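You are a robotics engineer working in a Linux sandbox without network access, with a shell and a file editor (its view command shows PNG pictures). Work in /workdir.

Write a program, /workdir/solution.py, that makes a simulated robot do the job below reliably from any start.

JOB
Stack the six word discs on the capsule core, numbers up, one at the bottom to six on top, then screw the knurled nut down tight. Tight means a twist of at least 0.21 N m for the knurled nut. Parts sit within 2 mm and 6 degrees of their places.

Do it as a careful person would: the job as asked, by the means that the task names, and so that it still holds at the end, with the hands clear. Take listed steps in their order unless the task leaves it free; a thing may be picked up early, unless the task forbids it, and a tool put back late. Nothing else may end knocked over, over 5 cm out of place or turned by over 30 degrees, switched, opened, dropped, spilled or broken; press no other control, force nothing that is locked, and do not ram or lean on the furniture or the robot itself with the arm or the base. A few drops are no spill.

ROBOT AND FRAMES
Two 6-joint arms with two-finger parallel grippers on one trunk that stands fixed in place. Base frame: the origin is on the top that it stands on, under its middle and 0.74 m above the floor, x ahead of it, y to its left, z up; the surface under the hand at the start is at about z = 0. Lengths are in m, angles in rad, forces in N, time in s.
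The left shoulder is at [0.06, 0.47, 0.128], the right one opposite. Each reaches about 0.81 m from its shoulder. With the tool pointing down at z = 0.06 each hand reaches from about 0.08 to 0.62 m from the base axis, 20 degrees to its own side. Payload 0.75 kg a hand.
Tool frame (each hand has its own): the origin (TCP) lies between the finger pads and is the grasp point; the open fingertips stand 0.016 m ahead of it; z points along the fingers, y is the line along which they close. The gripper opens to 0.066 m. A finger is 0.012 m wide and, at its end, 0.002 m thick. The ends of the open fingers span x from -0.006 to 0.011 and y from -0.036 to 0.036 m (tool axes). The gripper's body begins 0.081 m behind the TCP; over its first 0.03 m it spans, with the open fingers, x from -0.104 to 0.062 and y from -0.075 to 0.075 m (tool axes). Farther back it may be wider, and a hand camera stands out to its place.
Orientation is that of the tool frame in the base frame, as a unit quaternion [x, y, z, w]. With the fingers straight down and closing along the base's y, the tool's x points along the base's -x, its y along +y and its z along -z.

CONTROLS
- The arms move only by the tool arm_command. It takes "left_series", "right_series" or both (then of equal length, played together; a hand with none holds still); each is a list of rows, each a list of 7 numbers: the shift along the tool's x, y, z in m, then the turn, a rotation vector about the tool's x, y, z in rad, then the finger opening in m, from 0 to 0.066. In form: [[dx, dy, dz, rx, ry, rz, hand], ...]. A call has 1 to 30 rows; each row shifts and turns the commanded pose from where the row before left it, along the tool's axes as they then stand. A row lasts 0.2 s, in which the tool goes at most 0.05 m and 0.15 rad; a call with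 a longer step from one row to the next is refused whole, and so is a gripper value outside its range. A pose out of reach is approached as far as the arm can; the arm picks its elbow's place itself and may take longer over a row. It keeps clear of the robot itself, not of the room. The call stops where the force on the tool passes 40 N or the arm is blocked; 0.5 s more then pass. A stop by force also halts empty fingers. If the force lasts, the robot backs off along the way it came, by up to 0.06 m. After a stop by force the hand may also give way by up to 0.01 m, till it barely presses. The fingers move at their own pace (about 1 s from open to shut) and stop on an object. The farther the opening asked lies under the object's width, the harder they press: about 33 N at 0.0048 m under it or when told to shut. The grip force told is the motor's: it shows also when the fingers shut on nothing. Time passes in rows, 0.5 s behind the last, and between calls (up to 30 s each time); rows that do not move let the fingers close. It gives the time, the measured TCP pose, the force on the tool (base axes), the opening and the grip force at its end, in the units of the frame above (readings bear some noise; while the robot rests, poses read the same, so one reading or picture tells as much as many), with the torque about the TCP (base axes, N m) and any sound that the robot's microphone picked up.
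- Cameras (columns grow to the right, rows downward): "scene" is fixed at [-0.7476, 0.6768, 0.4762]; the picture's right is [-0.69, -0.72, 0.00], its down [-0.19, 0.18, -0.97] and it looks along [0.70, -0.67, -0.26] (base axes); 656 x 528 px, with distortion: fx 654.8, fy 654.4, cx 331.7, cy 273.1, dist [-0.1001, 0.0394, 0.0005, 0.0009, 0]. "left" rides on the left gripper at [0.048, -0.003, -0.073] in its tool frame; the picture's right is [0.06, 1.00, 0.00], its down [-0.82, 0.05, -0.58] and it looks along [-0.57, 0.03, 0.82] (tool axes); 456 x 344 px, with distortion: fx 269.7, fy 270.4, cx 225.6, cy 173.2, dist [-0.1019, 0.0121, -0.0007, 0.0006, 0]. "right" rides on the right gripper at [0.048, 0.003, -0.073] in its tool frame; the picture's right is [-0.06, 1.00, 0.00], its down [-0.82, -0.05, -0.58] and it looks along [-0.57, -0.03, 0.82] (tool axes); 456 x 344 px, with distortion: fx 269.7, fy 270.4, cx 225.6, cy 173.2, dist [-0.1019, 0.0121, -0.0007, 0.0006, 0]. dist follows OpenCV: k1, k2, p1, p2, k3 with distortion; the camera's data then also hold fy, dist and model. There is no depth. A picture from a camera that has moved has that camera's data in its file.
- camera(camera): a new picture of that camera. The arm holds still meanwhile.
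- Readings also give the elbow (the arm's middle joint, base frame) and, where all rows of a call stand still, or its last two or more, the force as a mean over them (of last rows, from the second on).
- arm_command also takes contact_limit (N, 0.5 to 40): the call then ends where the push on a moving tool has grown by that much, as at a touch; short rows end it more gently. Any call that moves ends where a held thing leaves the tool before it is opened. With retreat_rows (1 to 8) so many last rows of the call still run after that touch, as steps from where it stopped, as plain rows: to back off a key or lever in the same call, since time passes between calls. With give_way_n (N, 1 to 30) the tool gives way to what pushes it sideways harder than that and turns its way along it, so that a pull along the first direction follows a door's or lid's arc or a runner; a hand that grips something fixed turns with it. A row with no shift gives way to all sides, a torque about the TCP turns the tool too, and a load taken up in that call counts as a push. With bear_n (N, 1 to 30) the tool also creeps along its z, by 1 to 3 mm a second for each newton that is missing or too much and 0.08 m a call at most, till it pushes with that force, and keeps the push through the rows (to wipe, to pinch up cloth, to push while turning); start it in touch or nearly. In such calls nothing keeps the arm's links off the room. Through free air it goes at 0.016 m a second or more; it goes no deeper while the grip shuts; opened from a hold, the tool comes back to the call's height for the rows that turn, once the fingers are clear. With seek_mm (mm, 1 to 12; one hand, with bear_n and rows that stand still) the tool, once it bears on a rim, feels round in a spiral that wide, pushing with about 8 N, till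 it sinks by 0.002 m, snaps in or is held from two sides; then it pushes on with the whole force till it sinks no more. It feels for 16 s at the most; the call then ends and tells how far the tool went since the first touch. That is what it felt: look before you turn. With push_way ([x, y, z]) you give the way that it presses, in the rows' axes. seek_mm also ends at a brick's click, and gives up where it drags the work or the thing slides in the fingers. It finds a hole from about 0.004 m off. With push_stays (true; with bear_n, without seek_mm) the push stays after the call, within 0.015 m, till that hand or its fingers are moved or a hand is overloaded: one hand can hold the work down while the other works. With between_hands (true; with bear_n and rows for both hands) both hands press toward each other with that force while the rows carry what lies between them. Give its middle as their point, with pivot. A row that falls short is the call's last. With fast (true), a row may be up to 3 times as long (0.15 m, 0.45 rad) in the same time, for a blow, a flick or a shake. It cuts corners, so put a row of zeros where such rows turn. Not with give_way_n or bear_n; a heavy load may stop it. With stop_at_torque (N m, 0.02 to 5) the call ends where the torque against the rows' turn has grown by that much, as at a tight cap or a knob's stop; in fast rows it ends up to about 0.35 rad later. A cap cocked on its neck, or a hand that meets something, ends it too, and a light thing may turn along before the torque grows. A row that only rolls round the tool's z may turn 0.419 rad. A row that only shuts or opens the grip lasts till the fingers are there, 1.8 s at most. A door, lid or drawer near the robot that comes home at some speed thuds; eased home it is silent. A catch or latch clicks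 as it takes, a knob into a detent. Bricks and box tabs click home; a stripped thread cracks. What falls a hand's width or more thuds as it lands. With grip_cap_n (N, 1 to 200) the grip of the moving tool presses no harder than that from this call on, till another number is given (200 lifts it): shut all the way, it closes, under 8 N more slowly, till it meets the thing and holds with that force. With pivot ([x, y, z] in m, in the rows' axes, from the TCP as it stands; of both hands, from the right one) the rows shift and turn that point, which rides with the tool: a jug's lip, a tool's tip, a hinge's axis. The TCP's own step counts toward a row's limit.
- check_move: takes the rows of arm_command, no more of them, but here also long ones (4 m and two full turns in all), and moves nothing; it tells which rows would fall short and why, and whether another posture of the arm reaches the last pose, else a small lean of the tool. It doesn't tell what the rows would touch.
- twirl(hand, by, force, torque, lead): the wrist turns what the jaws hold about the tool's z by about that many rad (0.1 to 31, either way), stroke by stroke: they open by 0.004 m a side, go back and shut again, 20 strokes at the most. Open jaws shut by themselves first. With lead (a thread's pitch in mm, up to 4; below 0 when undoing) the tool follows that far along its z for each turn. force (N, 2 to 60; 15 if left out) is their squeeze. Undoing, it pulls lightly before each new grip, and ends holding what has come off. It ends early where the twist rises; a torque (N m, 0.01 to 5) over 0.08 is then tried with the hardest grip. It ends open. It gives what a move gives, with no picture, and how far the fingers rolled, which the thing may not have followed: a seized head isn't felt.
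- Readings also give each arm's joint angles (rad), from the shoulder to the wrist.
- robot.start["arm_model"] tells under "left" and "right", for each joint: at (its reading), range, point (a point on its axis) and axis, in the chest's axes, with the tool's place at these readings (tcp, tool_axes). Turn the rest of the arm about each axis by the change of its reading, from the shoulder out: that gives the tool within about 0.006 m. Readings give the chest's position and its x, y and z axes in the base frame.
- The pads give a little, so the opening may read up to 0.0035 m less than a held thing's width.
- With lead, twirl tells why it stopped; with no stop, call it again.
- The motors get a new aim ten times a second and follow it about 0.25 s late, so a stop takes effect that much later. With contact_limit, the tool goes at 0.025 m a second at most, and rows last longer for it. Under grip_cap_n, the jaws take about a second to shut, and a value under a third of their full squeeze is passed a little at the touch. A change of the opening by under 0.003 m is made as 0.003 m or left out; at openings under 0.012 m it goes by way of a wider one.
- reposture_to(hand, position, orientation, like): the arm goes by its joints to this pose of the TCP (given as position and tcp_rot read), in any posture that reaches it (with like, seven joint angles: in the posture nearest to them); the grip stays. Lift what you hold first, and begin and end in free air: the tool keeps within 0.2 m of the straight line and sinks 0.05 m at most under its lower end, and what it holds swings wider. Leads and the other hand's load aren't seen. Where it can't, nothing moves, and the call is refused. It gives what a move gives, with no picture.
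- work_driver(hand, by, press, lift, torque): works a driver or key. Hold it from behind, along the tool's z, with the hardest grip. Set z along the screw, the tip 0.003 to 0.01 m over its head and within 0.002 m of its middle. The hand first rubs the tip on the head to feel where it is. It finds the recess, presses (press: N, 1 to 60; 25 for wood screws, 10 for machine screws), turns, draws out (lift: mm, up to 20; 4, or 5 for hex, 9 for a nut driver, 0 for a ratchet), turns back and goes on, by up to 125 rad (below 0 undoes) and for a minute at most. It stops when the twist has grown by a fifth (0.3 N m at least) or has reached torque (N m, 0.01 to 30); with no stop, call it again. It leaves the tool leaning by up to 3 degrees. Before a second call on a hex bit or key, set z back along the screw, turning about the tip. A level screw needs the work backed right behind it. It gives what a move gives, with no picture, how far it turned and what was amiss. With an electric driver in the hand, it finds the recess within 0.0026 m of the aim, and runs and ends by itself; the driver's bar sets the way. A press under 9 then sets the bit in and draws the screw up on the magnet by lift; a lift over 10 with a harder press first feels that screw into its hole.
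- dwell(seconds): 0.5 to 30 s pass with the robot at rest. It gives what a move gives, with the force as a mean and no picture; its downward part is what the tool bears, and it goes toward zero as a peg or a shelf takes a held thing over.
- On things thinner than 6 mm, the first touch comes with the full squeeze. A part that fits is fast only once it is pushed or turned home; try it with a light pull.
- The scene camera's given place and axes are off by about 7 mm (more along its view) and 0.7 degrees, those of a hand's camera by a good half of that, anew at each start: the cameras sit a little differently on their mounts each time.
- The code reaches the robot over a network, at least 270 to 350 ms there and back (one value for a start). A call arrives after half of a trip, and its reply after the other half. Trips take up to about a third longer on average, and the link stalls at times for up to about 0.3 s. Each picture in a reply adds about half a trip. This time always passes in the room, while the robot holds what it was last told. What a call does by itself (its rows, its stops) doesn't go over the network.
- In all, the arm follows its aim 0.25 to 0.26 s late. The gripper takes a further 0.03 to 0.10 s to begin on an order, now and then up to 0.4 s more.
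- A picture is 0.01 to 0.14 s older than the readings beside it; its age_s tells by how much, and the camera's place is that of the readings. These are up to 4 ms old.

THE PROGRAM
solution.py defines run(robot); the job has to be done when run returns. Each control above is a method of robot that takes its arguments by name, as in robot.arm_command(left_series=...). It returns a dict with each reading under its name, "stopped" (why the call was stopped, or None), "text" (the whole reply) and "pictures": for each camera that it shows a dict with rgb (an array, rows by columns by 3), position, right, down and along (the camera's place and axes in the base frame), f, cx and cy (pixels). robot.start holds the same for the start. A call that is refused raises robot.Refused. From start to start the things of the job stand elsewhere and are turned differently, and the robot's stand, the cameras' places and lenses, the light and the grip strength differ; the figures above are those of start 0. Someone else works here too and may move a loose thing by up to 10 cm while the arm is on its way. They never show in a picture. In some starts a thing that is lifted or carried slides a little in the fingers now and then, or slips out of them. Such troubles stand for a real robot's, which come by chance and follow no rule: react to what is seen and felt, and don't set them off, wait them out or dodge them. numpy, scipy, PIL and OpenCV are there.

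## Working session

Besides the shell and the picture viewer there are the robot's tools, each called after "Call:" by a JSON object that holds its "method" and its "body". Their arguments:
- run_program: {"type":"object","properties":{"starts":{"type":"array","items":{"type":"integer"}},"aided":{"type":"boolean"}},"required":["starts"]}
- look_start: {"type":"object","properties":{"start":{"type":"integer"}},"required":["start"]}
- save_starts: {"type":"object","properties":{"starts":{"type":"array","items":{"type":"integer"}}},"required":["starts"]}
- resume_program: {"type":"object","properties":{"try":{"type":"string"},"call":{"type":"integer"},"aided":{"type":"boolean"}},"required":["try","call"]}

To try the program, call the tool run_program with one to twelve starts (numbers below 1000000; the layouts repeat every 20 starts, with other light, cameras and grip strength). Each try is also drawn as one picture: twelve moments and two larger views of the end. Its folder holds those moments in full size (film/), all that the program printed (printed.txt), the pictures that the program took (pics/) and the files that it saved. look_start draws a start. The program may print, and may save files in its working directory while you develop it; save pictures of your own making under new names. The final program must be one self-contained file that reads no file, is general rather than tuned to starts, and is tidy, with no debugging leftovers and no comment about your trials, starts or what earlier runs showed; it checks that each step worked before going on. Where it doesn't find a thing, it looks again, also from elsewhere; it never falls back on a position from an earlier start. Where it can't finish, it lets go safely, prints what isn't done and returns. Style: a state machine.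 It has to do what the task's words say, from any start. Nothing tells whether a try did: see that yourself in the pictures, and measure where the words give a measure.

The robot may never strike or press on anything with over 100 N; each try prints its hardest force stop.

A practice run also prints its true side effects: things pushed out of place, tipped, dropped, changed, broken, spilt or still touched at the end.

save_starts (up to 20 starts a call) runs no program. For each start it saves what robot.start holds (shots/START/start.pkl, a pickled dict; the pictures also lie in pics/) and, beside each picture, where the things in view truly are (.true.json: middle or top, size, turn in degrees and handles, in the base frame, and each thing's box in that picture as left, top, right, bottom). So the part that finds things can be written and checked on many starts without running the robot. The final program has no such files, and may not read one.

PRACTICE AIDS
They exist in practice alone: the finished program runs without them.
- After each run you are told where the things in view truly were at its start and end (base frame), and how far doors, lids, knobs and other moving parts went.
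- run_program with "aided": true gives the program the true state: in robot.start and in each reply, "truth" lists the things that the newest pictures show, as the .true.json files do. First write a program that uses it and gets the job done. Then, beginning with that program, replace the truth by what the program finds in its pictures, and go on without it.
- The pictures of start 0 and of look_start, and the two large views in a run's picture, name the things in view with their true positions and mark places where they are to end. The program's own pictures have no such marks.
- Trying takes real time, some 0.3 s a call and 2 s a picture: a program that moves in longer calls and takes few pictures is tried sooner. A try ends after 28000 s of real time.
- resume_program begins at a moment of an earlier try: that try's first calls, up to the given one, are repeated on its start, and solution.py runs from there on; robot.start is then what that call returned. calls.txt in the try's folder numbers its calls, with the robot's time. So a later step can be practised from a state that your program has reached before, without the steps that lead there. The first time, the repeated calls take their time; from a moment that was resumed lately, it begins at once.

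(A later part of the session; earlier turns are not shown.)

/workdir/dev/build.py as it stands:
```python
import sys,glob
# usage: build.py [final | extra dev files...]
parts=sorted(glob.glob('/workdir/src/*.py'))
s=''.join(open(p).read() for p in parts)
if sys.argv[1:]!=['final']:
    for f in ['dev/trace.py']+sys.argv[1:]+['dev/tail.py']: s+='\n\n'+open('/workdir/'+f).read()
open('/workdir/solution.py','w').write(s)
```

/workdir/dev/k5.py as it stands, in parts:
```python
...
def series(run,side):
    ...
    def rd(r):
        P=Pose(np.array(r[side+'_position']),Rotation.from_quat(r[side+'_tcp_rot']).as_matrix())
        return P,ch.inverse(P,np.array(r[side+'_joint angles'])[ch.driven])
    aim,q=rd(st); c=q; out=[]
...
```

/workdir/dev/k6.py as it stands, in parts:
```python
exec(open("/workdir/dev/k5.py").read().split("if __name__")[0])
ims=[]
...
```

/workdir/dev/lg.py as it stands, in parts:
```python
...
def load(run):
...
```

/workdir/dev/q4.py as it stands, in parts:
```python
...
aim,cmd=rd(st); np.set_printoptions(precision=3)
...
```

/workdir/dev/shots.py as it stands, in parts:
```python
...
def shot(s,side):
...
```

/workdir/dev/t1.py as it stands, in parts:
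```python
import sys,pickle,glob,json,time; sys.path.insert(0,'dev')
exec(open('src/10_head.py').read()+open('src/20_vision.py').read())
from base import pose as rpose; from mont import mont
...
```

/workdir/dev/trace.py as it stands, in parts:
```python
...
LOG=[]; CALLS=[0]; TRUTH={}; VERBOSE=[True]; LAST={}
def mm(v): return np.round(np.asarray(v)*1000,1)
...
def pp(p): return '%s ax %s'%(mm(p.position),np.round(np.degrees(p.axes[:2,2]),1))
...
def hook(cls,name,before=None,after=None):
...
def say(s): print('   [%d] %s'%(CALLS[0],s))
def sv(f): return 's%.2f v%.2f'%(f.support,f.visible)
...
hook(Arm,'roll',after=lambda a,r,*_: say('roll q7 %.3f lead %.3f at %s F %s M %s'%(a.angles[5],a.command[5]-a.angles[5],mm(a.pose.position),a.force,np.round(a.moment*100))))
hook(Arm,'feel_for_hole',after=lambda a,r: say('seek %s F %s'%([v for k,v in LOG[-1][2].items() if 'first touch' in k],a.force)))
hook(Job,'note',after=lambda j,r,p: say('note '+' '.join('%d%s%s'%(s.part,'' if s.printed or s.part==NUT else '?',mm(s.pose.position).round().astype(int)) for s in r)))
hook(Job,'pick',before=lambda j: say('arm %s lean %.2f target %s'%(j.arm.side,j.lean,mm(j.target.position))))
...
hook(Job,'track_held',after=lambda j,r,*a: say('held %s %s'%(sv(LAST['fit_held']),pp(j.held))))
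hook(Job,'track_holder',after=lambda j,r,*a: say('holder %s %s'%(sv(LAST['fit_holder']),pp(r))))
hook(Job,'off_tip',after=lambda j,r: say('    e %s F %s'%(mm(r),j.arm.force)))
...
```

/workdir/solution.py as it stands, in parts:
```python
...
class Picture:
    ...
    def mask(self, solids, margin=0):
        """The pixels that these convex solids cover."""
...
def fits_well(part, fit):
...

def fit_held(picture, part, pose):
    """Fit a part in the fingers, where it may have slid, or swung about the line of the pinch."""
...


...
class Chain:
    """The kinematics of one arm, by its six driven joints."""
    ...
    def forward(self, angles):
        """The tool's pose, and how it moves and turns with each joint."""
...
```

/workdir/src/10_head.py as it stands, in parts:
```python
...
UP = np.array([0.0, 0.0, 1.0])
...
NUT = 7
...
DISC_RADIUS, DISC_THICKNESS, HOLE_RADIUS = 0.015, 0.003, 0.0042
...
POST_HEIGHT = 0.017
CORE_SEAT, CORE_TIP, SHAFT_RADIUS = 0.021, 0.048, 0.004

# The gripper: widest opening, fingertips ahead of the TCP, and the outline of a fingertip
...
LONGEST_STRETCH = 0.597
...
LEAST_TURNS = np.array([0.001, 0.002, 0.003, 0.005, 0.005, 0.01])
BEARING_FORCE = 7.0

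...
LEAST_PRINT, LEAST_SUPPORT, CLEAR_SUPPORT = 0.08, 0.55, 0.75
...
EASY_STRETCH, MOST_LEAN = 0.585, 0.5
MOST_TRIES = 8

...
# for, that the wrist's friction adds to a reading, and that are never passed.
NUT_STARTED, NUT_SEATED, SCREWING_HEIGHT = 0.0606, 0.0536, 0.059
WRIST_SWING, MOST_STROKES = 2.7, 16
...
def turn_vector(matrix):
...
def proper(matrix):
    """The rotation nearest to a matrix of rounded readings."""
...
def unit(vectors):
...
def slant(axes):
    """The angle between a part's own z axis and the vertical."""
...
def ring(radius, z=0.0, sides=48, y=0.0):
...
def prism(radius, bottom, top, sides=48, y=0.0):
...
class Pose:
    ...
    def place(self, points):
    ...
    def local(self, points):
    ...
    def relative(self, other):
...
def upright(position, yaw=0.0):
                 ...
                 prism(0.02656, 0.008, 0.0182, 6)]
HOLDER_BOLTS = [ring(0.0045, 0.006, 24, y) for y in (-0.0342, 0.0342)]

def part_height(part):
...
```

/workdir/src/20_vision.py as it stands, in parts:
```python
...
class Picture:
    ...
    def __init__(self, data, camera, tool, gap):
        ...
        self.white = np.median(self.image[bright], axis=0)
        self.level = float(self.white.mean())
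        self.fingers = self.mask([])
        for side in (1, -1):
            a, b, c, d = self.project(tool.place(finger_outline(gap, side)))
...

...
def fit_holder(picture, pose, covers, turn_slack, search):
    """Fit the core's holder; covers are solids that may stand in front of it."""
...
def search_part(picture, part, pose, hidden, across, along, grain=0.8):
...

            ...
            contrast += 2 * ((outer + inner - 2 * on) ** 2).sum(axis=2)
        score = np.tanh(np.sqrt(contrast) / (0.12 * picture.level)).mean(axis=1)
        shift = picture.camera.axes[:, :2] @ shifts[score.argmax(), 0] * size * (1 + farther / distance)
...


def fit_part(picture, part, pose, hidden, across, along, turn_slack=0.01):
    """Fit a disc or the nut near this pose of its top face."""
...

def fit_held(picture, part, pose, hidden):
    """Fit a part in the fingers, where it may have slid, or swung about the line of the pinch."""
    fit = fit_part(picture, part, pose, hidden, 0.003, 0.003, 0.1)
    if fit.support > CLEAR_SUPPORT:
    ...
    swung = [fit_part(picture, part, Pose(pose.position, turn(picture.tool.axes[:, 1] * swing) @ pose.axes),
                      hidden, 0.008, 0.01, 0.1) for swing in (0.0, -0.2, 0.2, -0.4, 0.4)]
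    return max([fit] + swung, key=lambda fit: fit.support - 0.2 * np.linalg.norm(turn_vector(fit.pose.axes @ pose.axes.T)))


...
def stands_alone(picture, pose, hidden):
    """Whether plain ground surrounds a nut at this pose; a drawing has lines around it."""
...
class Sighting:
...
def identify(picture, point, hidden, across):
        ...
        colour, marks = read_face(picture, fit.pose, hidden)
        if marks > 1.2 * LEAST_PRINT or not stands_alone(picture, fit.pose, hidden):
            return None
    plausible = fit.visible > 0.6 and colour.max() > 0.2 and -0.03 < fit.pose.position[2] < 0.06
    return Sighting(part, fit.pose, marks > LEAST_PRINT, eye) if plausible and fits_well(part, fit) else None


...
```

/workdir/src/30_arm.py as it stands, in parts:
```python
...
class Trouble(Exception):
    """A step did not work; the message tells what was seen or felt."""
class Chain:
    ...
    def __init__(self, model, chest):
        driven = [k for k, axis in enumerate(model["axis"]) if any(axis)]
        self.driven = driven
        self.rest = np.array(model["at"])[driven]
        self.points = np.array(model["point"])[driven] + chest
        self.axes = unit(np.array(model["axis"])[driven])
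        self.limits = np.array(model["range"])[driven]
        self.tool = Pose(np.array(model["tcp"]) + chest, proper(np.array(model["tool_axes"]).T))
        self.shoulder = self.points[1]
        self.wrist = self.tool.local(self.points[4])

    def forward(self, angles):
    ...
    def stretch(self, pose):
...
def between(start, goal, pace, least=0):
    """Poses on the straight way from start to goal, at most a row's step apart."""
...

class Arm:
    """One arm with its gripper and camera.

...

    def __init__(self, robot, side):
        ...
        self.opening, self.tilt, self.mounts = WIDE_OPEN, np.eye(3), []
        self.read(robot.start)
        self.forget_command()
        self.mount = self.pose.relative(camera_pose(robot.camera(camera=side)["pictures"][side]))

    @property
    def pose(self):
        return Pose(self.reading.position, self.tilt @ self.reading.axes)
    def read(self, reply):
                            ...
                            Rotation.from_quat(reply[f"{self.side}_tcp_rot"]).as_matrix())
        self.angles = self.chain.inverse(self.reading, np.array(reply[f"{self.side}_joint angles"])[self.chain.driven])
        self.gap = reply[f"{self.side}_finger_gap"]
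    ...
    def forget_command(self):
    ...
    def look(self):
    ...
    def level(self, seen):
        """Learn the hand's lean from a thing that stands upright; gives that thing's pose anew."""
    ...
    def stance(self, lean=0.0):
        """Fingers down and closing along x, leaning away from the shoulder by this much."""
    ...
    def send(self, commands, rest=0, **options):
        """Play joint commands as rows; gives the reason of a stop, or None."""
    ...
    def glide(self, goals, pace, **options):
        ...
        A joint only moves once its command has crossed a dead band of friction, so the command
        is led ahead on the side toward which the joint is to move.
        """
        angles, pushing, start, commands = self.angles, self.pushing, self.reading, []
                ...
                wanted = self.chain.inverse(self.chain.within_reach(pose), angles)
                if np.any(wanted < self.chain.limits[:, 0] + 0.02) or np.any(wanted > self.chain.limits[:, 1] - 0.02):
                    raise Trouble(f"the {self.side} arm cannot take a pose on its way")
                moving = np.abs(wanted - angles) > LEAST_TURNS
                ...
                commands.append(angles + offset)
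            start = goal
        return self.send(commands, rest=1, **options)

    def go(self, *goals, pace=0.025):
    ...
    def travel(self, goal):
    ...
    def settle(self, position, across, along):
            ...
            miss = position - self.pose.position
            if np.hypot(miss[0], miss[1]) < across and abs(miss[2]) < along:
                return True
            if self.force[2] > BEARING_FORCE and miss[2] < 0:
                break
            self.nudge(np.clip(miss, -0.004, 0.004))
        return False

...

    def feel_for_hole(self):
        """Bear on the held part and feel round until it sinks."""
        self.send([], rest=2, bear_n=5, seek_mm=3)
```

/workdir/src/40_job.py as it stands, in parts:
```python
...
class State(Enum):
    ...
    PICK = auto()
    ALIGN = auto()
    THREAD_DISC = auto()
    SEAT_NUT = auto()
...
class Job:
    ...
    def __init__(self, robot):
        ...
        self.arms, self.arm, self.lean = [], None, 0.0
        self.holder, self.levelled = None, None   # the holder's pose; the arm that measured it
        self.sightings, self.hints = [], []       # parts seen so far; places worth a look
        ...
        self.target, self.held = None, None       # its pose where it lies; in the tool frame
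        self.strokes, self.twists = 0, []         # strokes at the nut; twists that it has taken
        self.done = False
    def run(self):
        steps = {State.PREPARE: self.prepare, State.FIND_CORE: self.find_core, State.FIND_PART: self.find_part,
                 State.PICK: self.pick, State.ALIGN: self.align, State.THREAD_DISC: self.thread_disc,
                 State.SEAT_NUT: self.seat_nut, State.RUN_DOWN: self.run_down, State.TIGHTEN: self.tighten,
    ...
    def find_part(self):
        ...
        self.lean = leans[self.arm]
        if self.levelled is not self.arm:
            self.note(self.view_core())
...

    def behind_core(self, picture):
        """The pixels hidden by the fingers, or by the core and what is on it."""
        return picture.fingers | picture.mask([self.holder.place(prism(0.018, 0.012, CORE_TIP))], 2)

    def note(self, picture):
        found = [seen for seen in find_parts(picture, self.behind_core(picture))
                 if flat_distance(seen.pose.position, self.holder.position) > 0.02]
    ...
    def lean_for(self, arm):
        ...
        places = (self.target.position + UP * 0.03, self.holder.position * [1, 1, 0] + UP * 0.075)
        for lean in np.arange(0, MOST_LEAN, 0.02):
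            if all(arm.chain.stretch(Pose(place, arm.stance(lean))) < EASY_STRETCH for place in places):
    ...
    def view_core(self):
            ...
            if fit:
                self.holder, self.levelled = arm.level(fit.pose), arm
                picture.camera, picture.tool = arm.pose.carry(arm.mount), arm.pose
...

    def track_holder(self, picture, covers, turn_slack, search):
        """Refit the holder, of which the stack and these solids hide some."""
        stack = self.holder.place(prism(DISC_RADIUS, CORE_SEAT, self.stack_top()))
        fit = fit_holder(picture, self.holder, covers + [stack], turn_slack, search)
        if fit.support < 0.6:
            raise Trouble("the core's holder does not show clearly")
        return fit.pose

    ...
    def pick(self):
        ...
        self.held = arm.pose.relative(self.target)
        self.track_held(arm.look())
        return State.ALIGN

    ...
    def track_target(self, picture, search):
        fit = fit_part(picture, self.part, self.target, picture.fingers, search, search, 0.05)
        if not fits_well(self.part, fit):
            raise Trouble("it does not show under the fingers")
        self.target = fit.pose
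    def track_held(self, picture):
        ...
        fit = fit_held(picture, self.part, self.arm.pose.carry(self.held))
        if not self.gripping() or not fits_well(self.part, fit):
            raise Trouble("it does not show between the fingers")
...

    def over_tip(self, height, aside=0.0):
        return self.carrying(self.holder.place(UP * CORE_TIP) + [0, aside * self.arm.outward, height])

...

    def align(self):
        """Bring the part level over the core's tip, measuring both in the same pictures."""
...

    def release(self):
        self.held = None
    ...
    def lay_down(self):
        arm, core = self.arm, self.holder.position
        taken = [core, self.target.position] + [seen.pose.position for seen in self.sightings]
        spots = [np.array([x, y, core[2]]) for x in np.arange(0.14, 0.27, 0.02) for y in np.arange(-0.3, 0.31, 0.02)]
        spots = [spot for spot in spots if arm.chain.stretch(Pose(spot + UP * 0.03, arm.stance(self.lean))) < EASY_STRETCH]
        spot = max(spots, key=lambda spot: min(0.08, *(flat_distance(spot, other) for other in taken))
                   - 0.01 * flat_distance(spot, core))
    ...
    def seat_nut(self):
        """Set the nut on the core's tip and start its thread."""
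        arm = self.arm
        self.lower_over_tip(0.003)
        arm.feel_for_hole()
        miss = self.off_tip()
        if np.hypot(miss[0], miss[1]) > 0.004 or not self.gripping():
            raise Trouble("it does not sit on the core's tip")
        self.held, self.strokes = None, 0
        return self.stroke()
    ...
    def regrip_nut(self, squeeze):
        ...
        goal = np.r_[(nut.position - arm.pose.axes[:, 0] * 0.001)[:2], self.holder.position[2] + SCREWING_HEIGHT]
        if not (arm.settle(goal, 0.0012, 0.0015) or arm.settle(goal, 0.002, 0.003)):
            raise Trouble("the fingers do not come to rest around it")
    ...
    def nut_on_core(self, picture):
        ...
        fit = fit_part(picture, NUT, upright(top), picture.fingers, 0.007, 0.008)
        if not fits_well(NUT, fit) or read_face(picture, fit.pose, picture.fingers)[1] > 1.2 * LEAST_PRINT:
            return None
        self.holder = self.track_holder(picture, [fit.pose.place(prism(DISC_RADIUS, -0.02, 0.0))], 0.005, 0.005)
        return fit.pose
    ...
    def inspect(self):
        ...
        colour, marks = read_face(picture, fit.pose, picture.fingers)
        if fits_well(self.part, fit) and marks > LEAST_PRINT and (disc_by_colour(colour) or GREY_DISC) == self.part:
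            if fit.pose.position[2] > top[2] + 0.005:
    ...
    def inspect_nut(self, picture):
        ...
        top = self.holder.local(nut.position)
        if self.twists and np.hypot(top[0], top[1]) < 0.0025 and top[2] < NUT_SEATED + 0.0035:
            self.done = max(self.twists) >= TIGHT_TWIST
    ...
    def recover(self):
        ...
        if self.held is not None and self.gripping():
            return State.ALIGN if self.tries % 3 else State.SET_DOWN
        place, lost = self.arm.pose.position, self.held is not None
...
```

View /workdir/dev/m.png

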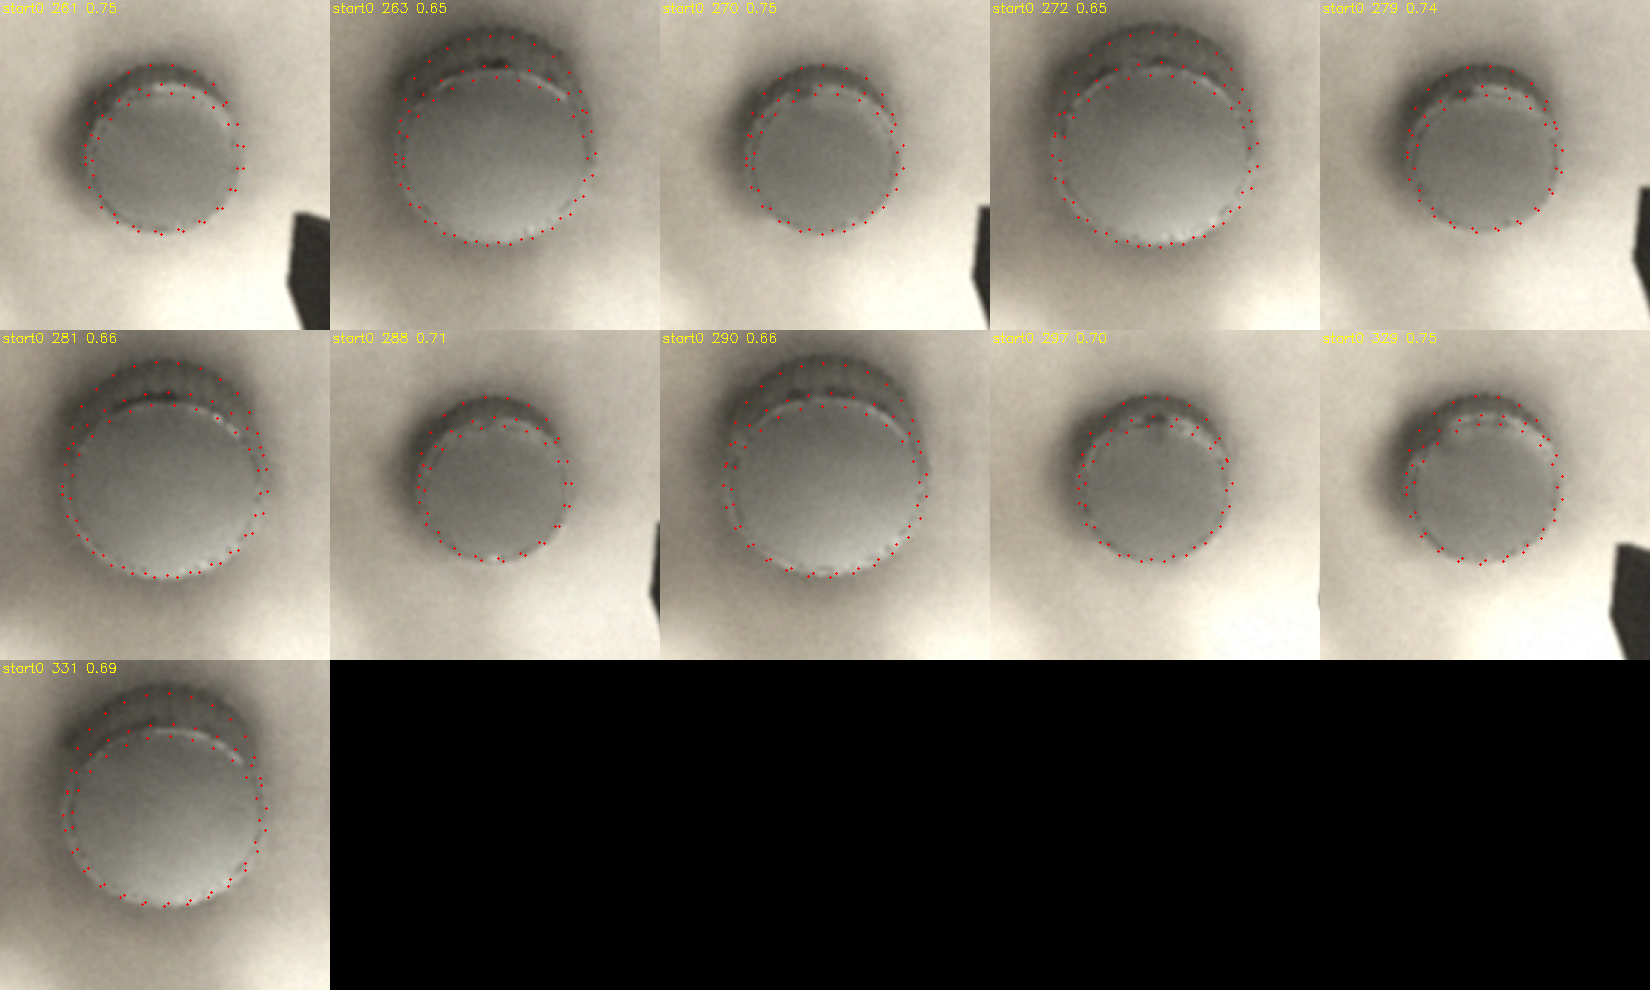

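```bash
cd /workdir; cat dev/shots.py; cat > dev/n3.py <<'E'
exec(open('/workdir/dev/shots.py').read())
for s in range(20):
  for h in('left','right'):
    p=shot(s,h)
    b=p.image.mean(axis=2); d=np.linalg.norm(p.crisp,axis=2)
    g=np.median(d)/p.level; g2=np.percentile(d[b>.5*p.level],30)/p.level
    rng=np.random.default_rng(0); e=[]
    for k in range(6):
        c=p.camera.place(np.r_[rng.uniform(-.07,.07),rng.uniform(-.02,.02),.12])
        e.append(fit_part(p,NUT,upright(c),p.fingers,.008,.008).support)
    print(s,h,'level %.0f grain %.4f %.4f empty %.2f  ratio %.3f'%(p.level,g,g2,min(e),np.arctanh(min(e))*.12/g2))
E
python dev/n3.py
```

```text
import sys,json
exec(open('/workdir/dev/lg.py').read().split("if __name__")[0])
def shot(s,side):
    st=pickle.load(open(f'/workdir/shots/{s}/start.pkl','rb')); d=st['pictures'][side]
    tool=Pose(np.array(st[side+'_position']),Rotation.from_quat(st[side+'_tcp_rot']).as_matrix())
    p=Picture(d,camera_pose(d),tool,st[side+'_finger_gap']); p.side=side; p.call=s
    T={}
    for f in glob.glob(f'/workdir/shots/{s}/pics/*.true.json'):
        d=json.load(open(f))
        for t in (d if isinstance(d,list) else d.get('things',[])): T[(t['name'],tuple(t['centre']))]=t
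    p.truth=list(T.values()); return p
0 left level 177 grain 0.0138 0.0089 empty 0.27  ratio 3.659
0 right level 207 grain 0.0229 0.0134 empty 0.62  ratio 6.567
1 left level 148 grain 0.0131 0.0088 empty 0.28  ratio 3.879
1 right level 153 grain 0.0273 0.0173 empty 0.63  ratio 5.146
2 left level 153 grain 0.0135 0.0086 empty 0.39  ratio 5.644
2 right level 153 grain 0.0134 0.0081 empty 0.61  ratio 10.558
3 left level 153 grain 0.0121 0.0078 empty 0.30  ratio 4.777
3 right level 158 grain 0.0102 0.0063 empty 0.61  ratio 13.494
4 left level 148 grain 0.0131 0.0080 empty 0.35  ratio 5.505
4 right level 159 grain 0.0225 0.0144 empty 0.45  ratio 4.065
5 left level 153 grain 0.0142 0.0088 empty 0.21  ratio 2.960
5 right level 169 grain 0.0153 0.0093 empty 0.35  ratio 4.672
6 left level 167 grain 0.0142 0.0084 empty 0.48  ratio 7.533
6 right level 174 grain 0.0202 0.0126 empty 0.62  ratio 6.848
7 left level 163 grain 0.0130 0.0080 empty 0.24  ratio 3.705
7 right level 144 grain 0.0200 0.0124 empty 0.30  ratio 2.953
8 left level 145 grain 0.0275 0.0178 empty 0.46  ratio 3.352
8 right level 157 grain 0.0127 0.0076 empty 0.57  ratio 10.147
9 left level 146 grain 0.0139 0.0087 empty 0.21  ratio 3.008
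9 right level 154 grain 0.0132 0.0079 empty 0.21  ratio 3.195
10 left level 159 grain 0.0171 0.0106 empty 0.42  ratio 5.010
10 right level 171 grain 0.0138 0.0081 empty 0.61  ratio 10.632
11 left level 187 grain 0.0114 0.0070 empty 0.25  ratio 4.413
11 right level 181 grain 0.0168 0.0106 empty 0.25  ratio 2.842
12 left level 153 grain 0.0111 0.0071 empty 0.35  ratio 6.221
12 right level 173 grain 0.0150 0.0090 empty 0.26  ratio 3.543
13 left level 172 grain 0.0251 0.0162 empty 0.41  ratio 3.250
13 right level 181 grain 0.0125 0.0075 empty 0.52  ratio 9.273
14 left level 156 grain 0.0116 0.0069 empty 0.44  ratio 8.299
14 right level 149 grain 0.0293 0.0187 empty 0.51  ratio 3.597
15 left level 150 grain 0.0138 0.0090 empty 0.25  ratio 3.370
15 right level 146 grain 0.0160 0.0091 empty 0.65  ratio 10.107
16 left level 165 grain 0.0164 0.0102 empty 0.30  ratio 3.667
16 right level 157 grain 0.0162 0.0103 empty 0.49  ratio 6.288
17 left level 148 grain 0.0309 0.0185 empty 0.52  ratio 3.717
17 right level 175 grain 0.0185 0.0117 empty 0.29  ratio 3.045
18 left level 160 grain 0.0095 0.0061 empty 0.15  ratio 3.069
18 right level 171 grain 0.0195 0.0120 empty 0.39  ratio 4.168
19 left level 137 grain 0.0274 0.0179 empty 0.44  ratio 3.185
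19 right level 149 grain 0.0282 0.0179 empty 0.42  ratio 3.032
```

```bash
cd /workdir; python - <<'E'
def sub(p,pairs):
    s=open(p).read()
    for a,b in pairs:
        assert s.count(a)==1,(p,s.count(a),a)
        s=s.replace(a,b)
    open(p,'w').write(s)
sub('src/20_vision.py',[
("        self.level = float(self.white.mean())\n",
 "        self.level = float(self.white.mean())\n        self.grain = float(np.percentile(np.linalg.norm(self.crisp[bright], axis=1), 30))\n"),
("np.tanh(np.sqrt(contrast) / (0.12 * picture.level))","np.tanh(np.sqrt(contrast) / (0.035 * picture.level + 6 * picture.grain))"),
("def fit_held(picture, part, pose, hidden):","def fit_held(picture, part, pose):"),
("fit = fit_part(picture, part, pose, hidden, 0.003, 0.003, 0.1)","fit = fit_part(picture, part, pose, picture.fingers, 0.003, 0.003, 0.1)"),
("                      hidden, 0.008, 0.01, 0.1) for swing","                      picture.fingers, 0.008, 0.01, 0.1) for swing"),
("""    plausible = fit.visible > 0.6 and colour.max() > 0.2 and -0.03 < fit.pose.position[2] < 0.06
    return Sighting(part, fit.pose, marks > LEAST_PRINT, eye) if plausible and fits_well(part, fit) else None""",
"""    underside = fit.pose.position[2] - part_height(part)
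    if fit.support < LEAST_SUPPORT or fit.visible < 0.6 or colour.max() < 0.2 or not -0.02 < underside < 0.045:
        return None
    return Sighting(part, fit.pose, marks > LEAST_PRINT, eye)"""),
("if marks > 1.2 * LEAST_PRINT or not stands_alone(picture, fit.pose, hidden):","if fit.support < 0.7 or marks > 1.2 * LEAST_PRINT or not stands_alone(picture, fit.pose, hidden):"),
])
sub('src/30_arm.py',[
("""        driven = [k for k, axis in enumerate(model["axis"]) if any(axis)]
        self.driven = driven
        self.rest = np.array(model["at"])[driven]
        self.points = np.array(model["point"])[driven] + chest
        self.axes = unit(np.array(model["axis"])[driven])
        self.limits = np.array(model["range"])[driven]
        self.tool = Pose(np.array(model["tcp"]) + chest, proper(np.array(model["tool_axes"]).T))
        self.shoulder = self.points[1]
        self.wrist = self.tool.local(self.points[4])
""","""        self.driven = [k for k, axis in enumerate(model["axis"]) if any(axis)]
        self.tool = Pose(np.array(model["tcp"]) + chest, proper(np.array(model["tool_axes"]).T))
        self.signs = np.r_[np.ones(5), np.sign(model["axis"][-1] @ self.tool.axes[:, 2])]
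        self.rest = self.angles(model["at"])
        self.points = np.array(model["point"])[self.driven] + chest
        self.axes = unit(np.array(model["axis"])[self.driven]) * self.signs[:, None]
        self.lowest, self.highest = np.sort(np.array(model["range"])[self.driven].T * self.signs, axis=0)
        self.shoulder = self.points[1]
        self.wrist = self.tool.local(self.points[4])

    def angles(self, readings):
        \"\"\"The driven joints' angles; the last one counts about the tool's z.\"\"\"
        return np.array(readings)[self.driven] * self.signs

    def room(self, angles):
        \"\"\"How far the joint nearest to its limit is from it.\"\"\"
        return float(np.minimum(angles - self.lowest, self.highest - angles).min())
"""),
("""np.array(reply[f"{self.side}_joint angles"])[self.chain.driven])""","""self.chain.angles(reply[f"{self.side}_joint angles"]))"""),
("""                self.forget_command()
                return reply["stopped"] or "a pose was out of reach"
""","""                self.forget_command()
                if not reply["stopped"]:
                    raise Trouble(f"a pose is out of the {self.side} arm's reach")
                return reply["stopped"]
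"""),
("""        is led ahead on the side toward which the joint is to move.
""","""        is led ahead on the side toward which the joint is to move. At each corner the arm is
        given time to arrive.
"""),
("""                if np.any(wanted < self.chain.limits[:, 0] + 0.02) or np.any(wanted > self.chain.limits[:, 1] - 0.02):
""","""                if self.chain.room(wanted) < min(0.02, self.chain.room(self.angles) - 0.01):
"""),
("""            start = goal
        return self.send(commands, rest=1, **options)
""","""            commands += commands[-1:] * 2 * bool(between(start, goal, pace))
            start = goal
        return self.send(commands[:-1], **options)
"""),
("""            if np.hypot(miss[0], miss[1]) < across and abs(miss[2]) < along:
                return True
            if self.force[2] > BEARING_FORCE and miss[2] < 0:
                break
            self.nudge(np.clip(miss, -0.004, 0.004))
""","""            off = np.array([np.hypot(miss[0], miss[1]) / across] * 2 + [abs(miss[2]) / along])
            if off.max() < 1:
                return True
            if self.force[2] > BEARING_FORCE and miss[2] < -along:
                break
            self.nudge(np.clip(miss, -0.004, 0.004) * (off > 0.5))
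"""),
("""
    def feel_for_hole(self):
        \"\"\"Bear on the held part and feel round until it sinks.\"\"\"
        self.send([], rest=2, bear_n=5, seek_mm=3)
""",""),
("class Arm:\n",'''class Aim:
    """Where over the core's tip, as one camera measures it, a disc's hole takes the tip.

    The pictures are off by a fraction of a millimetre. Each entry and each touch on the tip
    tells something of that error.
    """

    def __init__(self):
        steps = np.arange(-15, 16) * 0.0002
        self.places = np.stack(np.meshgrid(steps, steps), axis=-1)
        self.belief = np.exp(-0.5 * (np.linalg.norm(self.places, axis=2) / 0.0006) ** 2)

    def learn(self, offset, entered):
        chance = 0.03 + 0.75 * np.exp(-(np.linalg.norm(self.places - offset[:2], axis=2) / HOLE_CATCH) ** 4)
        self.belief = cv2.GaussianBlur(self.belief * chance, (0, 0), 1.5) if entered else self.belief * (1 - chance)

    def best(self):
        return np.r_[self.places.reshape(-1, 2)[cv2.GaussianBlur(self.belief, (0, 0), 2).argmax()], 0.0]


class Arm:
'''),
("        self.read(robot.start)\n","        self.aim = Aim()\n        self.read(robot.start)\n"),
])
sub('src/10_head.py',[
("BEARING_FORCE = 7.0","TOUCH_FORCE, BEARING_FORCE = 6.0, 7.0"),
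("CORE_SEAT, CORE_TIP, SHAFT_RADIUS = 0.021, 0.048, 0.004","CORE_SEAT, CORE_TIP, SHAFT_RADIUS = 0.021, 0.048, 0.004\nHOLE_CATCH = 0.0009"),
("0.0606, 0.0536, 0.059","0.0606, 0.0536, 0.0605"),
("MOST_TRIES = 8","MOST_TRIES, MOST_TOUCHES = 10, 8"),
])
s=open('src/40_job.py').read()
a=s.index("    def align(self):"); b=s.index("    def release(self):")
s=s[:a]+'''    def placeable(self):
        """Whether the hand can hold the part level over the core; for the nut, with the tool upright."""
        hover = self.over_tip(0.01)
        return (slant(-hover.axes) < (0.06 if self.part == NUT else MOST_LEAN + 0.1)
                and self.arm.chain.stretch(hover) < LONGEST_STRETCH)

    def measure(self, search):
        """Measure the held part and the core's holder in one picture."""
        picture = self.arm.look()
        self.track_holder(picture, self.track_held(picture), search)

    def carry(self):
        if self.placeable():
            self.arm.travel(self.over_tip(0.024))
            self.measure(0.01)
        self.touches = 0
        return State.ALIGN if self.placeable() else State.SET_DOWN

    def align(self):
        """Bring the part level to just above the tip, and correct by sight until it is centred."""
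        arm = self.arm
        arm.go(self.over_tip(0.018), self.over_tip(0.01), pace=0.008)
        for _ in range(4):
            self.lower_over_tip(0.005)
            self.measure(0.004)
            miss = (self.off_tip() - arm.aim.best()) * [1, 1, 0]
            if np.linalg.norm(miss) < 0.0007:
                break
            arm.settle(arm.pose.position - miss, 0.0005, 0.002)
        if slant(arm.pose.carry(self.held).axes) > 0.07:
            raise Trouble("it hangs askew in the fingers")
        return State.SEAT_NUT if self.part == NUT else State.THREAD_DISC

    def lower_over_tip(self, height):
        """Steer the part down to this height over the tip; tells whether it got there untouched."""
        for _ in range(40):
            miss = self.off_tip() - self.arm.aim.best()
            if miss[2] < height:
                return True
            if miss[2] < 0.0025 and self.arm.force[2] > TOUCH_FORCE:
                return False
            entered = miss[2] < -0.0015
            centred = np.hypot(miss[0], miss[1]) < 0.0007 + 0.15 * max(miss[2], 0)
            step = 0.0007 if -0.0015 < miss[2] < 0.002 else 0.0017
            self.arm.nudge(-miss * [1, 1, 0] * (not entered) - UP * step * (entered or centred))
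        raise Trouble("the hand does not come to rest over the core")

    def thread_disc(self):
        """Slide the disc down the core and let go as low as the fingertips allow."""
        arm = self.arm
        entered = self.lower_over_tip(-0.004)
        self.measure(0.003)
        miss = self.off_tip()
        entered = entered and np.hypot(miss[0], miss[1]) < 0.0025 and slant(arm.pose.carry(self.held).axes) < 0.2
        arm.aim.learn(miss, entered)
        if not entered:
            self.touches += 1
            if self.touches >= MOST_TOUCHES or not self.placeable():
                raise Trouble("it catches on the core's tip")
            return State.ALIGN
        arm.nudge(UP * min(0.0, self.stack_top() + 0.006 - CORE_TIP - miss[2]), 3)
        self.release()
        return State.INSPECT

'''+s[b:]
open('src/40_job.py','w').write(s)
sub('src/40_job.py',[
("    ALIGN = auto()\n","    CARRY = auto()\n    ALIGN = auto()\n"),
("State.PICK: self.pick, State.ALIGN: self.align, State.THREAD_DISC: self.thread_disc,","State.PICK: self.pick, State.CARRY: self.carry, State.ALIGN: self.align, State.THREAD_DISC: self.thread_disc,"),
("self.holder, self.levelled = None, None   # the holder's pose; the arm that measured it","self.holder, self.viewed = None, None     # the holder's pose; the arm and lean that measured it"),
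("        self.strokes, self.twists = 0, []  ","        self.touches, self.places = 0, []         # its touches on the tip; where parts were taken\n        self.strokes, self.twists = 0, []  "),
("        if self.levelled is not self.arm:","        if self.viewed != (self.arm, self.lean):"),
("np.arange(0, MOST_LEAN, 0.02)","np.arange(0, MOST_LEAN, 0.04)"),
("self.holder, self.levelled = arm.level(fit.pose), arm","self.holder, self.viewed = arm.level(fit.pose), (arm, self.lean)"),
('''    def track_holder(self, picture, covers, turn_slack, search):
        """Refit the holder, of which the stack and these solids hide some."""''','''    def track_holder(self, picture, cover, search):
        """Refit the holder, of which the stack and this solid hide some."""'''),
("fit = fit_holder(picture, self.holder, covers + [stack], turn_slack, search)","fit = fit_holder(picture, self.holder, [cover, stack], 0.0005, search)"),
("""            raise Trouble("the core's holder does not show clearly")
        return fit.pose""","""            raise Trouble("the core's holder does not show clearly")
        self.holder = Pose(fit.pose.position, self.holder.axes)"""),
("""        if not fits_well(self.part, fit):
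            raise Trouble("it does not show under""","""        if fit.support < LEAST_SUPPORT:
            raise Trouble("it does not show under"""),
("if not self.gripping() or not fits_well(self.part, fit):","if not self.gripping() or fit.support < LEAST_SUPPORT:"),
("""        self.track_held(arm.look())
        return State.ALIGN""","""        self.places.append(self.target.position)
        self.track_held(arm.look())
        return State.CARRY"""),
("""    def over_tip(self, height, aside=0.0):
        return self.carrying(self.holder.place(UP * CORE_TIP) + [0, aside * self.arm.outward, height])""","""    def over_tip(self, height):
        return self.carrying(self.holder.place(UP * CORE_TIP) + self.arm.aim.best() + UP * height)"""),
("""        taken = [core, self.target.position] + [seen.pose.position for seen in self.sightings]
        spots = [np.array([x, y, core[2]]) for x in np.arange(0.14, 0.27, 0.02) for y in np.arange(-0.3, 0.31, 0.02)]
        spots = [spot for spot in spots if arm.chain.stretch(Pose(spot + UP * 0.03, arm.stance(self.lean))) < EASY_STRETCH]
""","""        taken = [core] + self.places + [seen.pose.position for seen in self.sightings]
        spots = [np.array([x, y, core[2]]) for x in np.arange(0.12, 0.21, 0.02) for y in np.arange(-0.34, 0.35, 0.02)]
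        for hand, lean in ((arm, self.lean), (self.arms[int(core[1] < 0)], 0.0)):
            spots = [spot for spot in spots
                     if hand.chain.stretch(Pose(spot + UP * 0.03, hand.stance(lean))) < EASY_STRETCH - 0.01]
"""),
("""        self.lower_over_tip(0.003)
        arm.feel_for_hole()
        miss = self.off_tip()
        if np.hypot(miss[0], miss[1]) > 0.004 or not self.gripping():
            raise Trouble("it does not sit on the core's tip")
""","""        self.lower_over_tip(-0.003)
        self.measure(0.003)
        miss = self.off_tip()
        if np.hypot(miss[0], miss[1]) > 0.0015 or miss[2] > 0.002:
            self.touches += 1
            if self.touches >= MOST_TOUCHES:
                raise Trouble("it does not sit on the core's tip")
            return State.ALIGN
"""),
("""        \"\"\"Set the nut on the core's tip and start its thread.\"\"\"
        arm = self.arm
""","""        \"\"\"Set the nut on the core's tip and start its thread.\"\"\"
"""),
("if not (arm.settle(goal, 0.0012, 0.0015) or arm.settle(goal, 0.002, 0.003)):","if not (arm.settle(goal, 0.0012, 0.002) or arm.settle(goal, 0.002, 0.003)):"),
("if not fits_well(NUT, fit) or read_face","if fit.support < LEAST_SUPPORT or read_face"),
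("self.holder = self.track_holder(picture, [fit.pose.place(prism(DISC_RADIUS, -0.02, 0.0))], 0.005, 0.005)","self.track_holder(picture, fit.pose.place(prism(DISC_RADIUS, -0.02, 0.0)), 0.005)"),
("if fits_well(self.part, fit) and marks","if fit.support > LEAST_SUPPORT and marks"),
("top[2] < NUT_SEATED + 0.0035","top[2] < NUT_SEATED + 0.005"),
("return State.ALIGN if self.tries % 3 else State.SET_DOWN","return State.CARRY if self.tries % 3 else State.SET_DOWN"),
])
sub('dev/trace.py',[
("""hook(Arm,'feel_for_hole',after=lambda a,r: say('seek %s F %s'%([v for k,v in LOG[-1][2].items() if 'first touch' in k],a.force)))\n""","""hook(Aim,'learn',after=lambda a,r,o,e: say('LEARN %s %s -> aim %s'%(mm(o),e,mm(a.best()))))\n"""),
("say('holder %s %s'%(sv(LAST['fit_holder']),pp(r)))","say('holder %s %s'%(sv(LAST['fit_holder']),pp(j.holder)))"),
])
sub('dev/k5.py',[("np.array(r[side+'_joint angles'])[ch.driven]","ch.angles(r[side+'_joint angles'])")])
sub('dev/q4.py',[("np.array(r[side+'_joint angles'])[ch.driven]","ch.angles(r[side+'_joint angles'])")])
E
grep -n "fits_well" src/*; python dev/c4.py; python dev/n2.py 018_start0 018_start13 | cut -c1-100
```

```text
0.8040559601237756
018_start0 261 PICK 0.85 [-6.   5.5  3.6] 0.37/0.9 0.36/0.8 0.42/1.0 0.36/0.4
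018_start0 263 PICK 0.74 [-6.3  8.7 -0.5] 0.35/0.6 0.37/0.6 0.39/1.0 0.35/0.3
018_start0 270 PICK 0.85 [-6.8  7.2  0.8] 0.36/0.8 0.36/0.8 0.42/1.0 0.38/0.4
018_start0 272 PICK 0.77 [-6.   8.6 -0.2] 0.37/0.6 0.38/0.6 0.42/1.0 0.35/0.3
018_start0 279 PICK 0.83 [-6.6  7.1  0.7] 0.35/0.8 0.42/0.9 0.38/1.0 0.35/0.5
018_start0 281 PICK 0.75 [-6.1  7.3  0.9] 0.36/0.6 0.38/0.6 0.41/1.0 0.35/0.3
018_start0 288 PICK 0.79 [-6.7  7.3 -0.1] 0.34/0.8 0.34/0.7 0.40/1.0 0.38/0.4
018_start0 290 PICK 0.79 [-5.9  6.8  1.5] 0.35/0.6 0.37/0.6 0.43/1.0 0.36/0.3
018_start0 297 PICK 0.82 [-6.8  8.2 -1.4] 0.36/0.8 0.44/0.9 0.41/1.0 0.37/0.4
018_start0 329 PICK 0.86 [-6.4  6.2  1.3] 0.37/0.9 0.37/0.8 0.42/1.0 0.37/0.4
018_start0 331 PICK 0.77 [-5.9  9.3 -2.1] 0.35/0.7 0.40/0.6 0.42/1.0 0.37/0.3
018_start13 185 PICK 0.85 [ 1.9 -0.1  0.7] 0.41/0.3 0.64/0.2 0.41/0.3 0.44/1.0
018_start13 188 PICK 0.85 [1.9 0.4 0.8] 0.47/0.1 0.54/0.3 0.42/0.3 0.44/1.0
018_start13 190 PICK 0.90 [1.1 0.6 1. ] 0.47/0.1 0.48/0.1 0.40/0.3 0.47/0.7
018_start13 192 ALIGN 0.97 [1.  1.3 1.5] 0.54/0.1 0.60/0.1 0.58/0.6 0.43/0.7
018_start13 194 ALIGN 0.95 [1.  2.7 3. ] 0.52/0.1 0.45/0.1 0.53/0.4 0.46/0.8
```

View /workdir/dev/m.png

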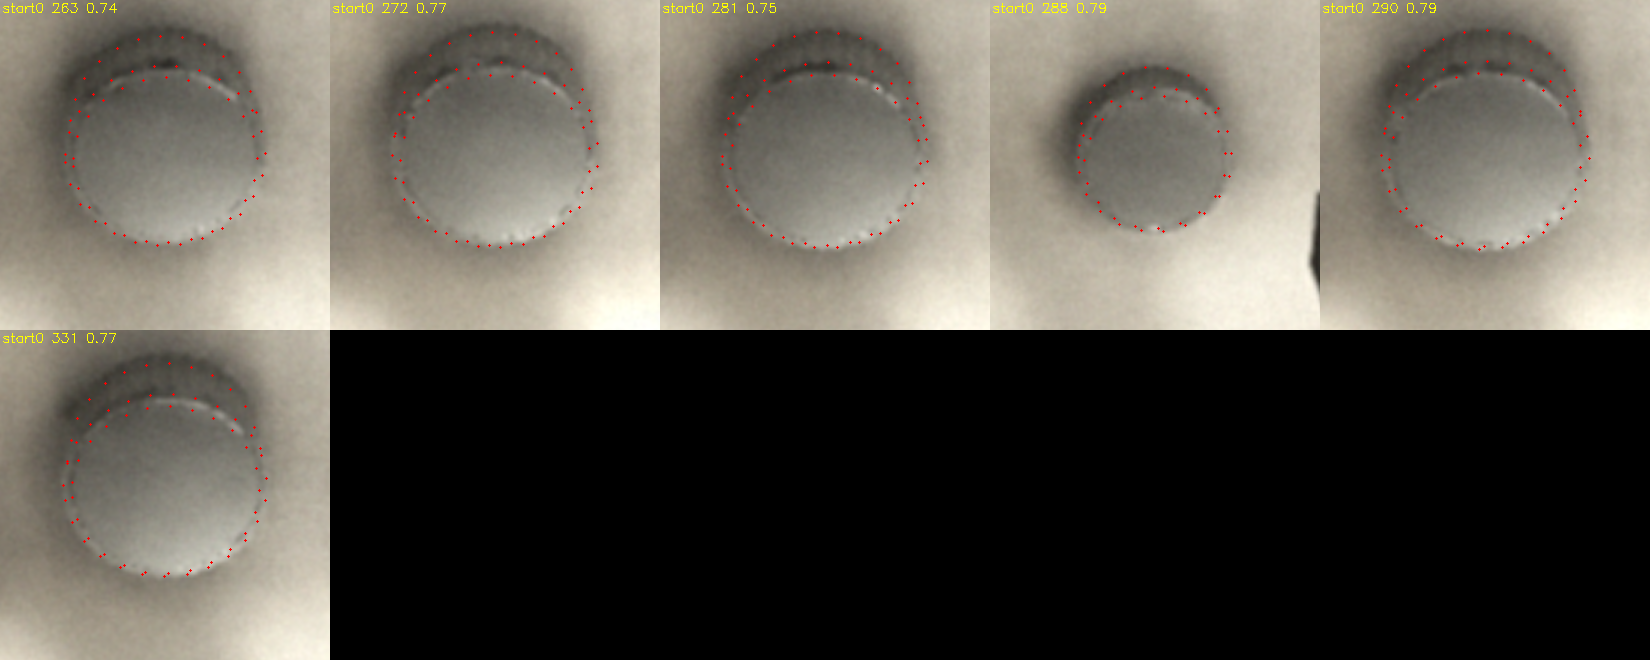

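```bash
cd /workdir; python dev/c4.py; cp dev/m.png dev/m2.png
```

```text
0.7380232738174555
```

View /workdir/dev/m2.png

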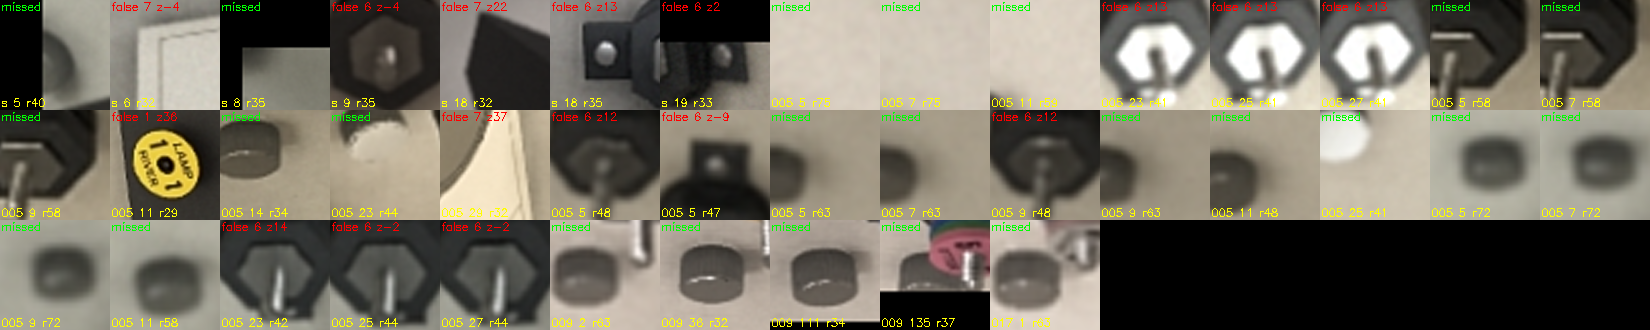

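```bash
cd /workdir; python - <<'E'
exec(open('/dev/stdin').read()) if 0 else None
open('dev/ed.py','w').write('''def sub(p,pairs):
    s=open('/workdir/'+p).read()
    for a,b in pairs:
        assert s.count(a)==1,(p,s.count(a),a)
        s=s.replace(a,b)
    open('/workdir/'+p,'w').write(s)
def span(p,a,b,new):
    s=open('/workdir/'+p).read(); i=s.index(a); j=s.index(b,i) if b else len(s)
    open('/workdir/'+p,'w').write(s[:i]+new+s[j:])
''')
exec(open('dev/ed.py').read())
span('src/40_job.py','    def behind_core','    def note','''    def behind_core(self, picture):
        """The pixels taken by the fingers, by the core and what is on it, and by the holder's bolts."""
        solids = [prism(0.018, 0.012, CORE_TIP)] + [ring(0.008, 0.006, 12, y) for y in (-BOLT_PLACE, BOLT_PLACE)]
        return picture.fingers | picture.mask([self.holder.place(solid) for solid in solids], 2)

''')
sub('src/10_head.py',[("HOLDER_BOLTS = [ring(0.0045, 0.006, 24, y) for y in (-0.0342, 0.0342)]","BOLT_PLACE = 0.0342\nHOLDER_BOLTS = [ring(0.0045, 0.006, 24, y) for y in (-BOLT_PLACE, BOLT_PLACE)]")])
E
python dev/build.py; python -c "import ast;ast.parse(open('/workdir/solution.py').read())"; python - <<'E'
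exec(open("/workdir/dev/lib.py").read())
st=pickle.load(open('/workdir/shots/0/start.pkl','rb'))
for s in('left','right'):
    c=Chain(st['arm_model'][s],np.array(st['chest position'])); q=c.angles(st[s+'_joint angles']); P=c.forward(q)[0]; P2=c.forward(q+np.eye(6)[5]*.1)[0]
    print(c.signs,c.lowest,c.highest,c.room(q),mm(P.position),turn_vector(P.relative(P2).axes)*10)
a=Aim()
for k in range(9):
    b=a.best(); print(mm(b)); a.learn(b,False)
E
```

```text
[ 1.  1.  1.  1.  1. -1.] [-3.1 -1.8  0.  -3.1 -1.8 -3.1] [3.1 1.2 3.1 3.1 2.2 3.1] 0.46811 [339.7  91.5 220.1] [0. 0. 1.]
[1. 1. 1. 1. 1. 1.] [-3.1 -1.8  0.  -3.1 -1.8 -3.1] [3.1 1.2 3.1 3.1 2.2 3.1] 0.5171100000000002 [ 297.  -190.5  254.9] [0. 0. 1.]
[0. 0. 0.]
[0. 0. 0.]
[-0.8 -0.2  0. ]
[0.8 0.2 0. ]
[ 0.2 -1.   0. ]
[-0.2  1.   0. ]
[-1.   0.4  0. ]
[ 1.  -0.4  0. ]
[-0.6 -1.   0. ]
```

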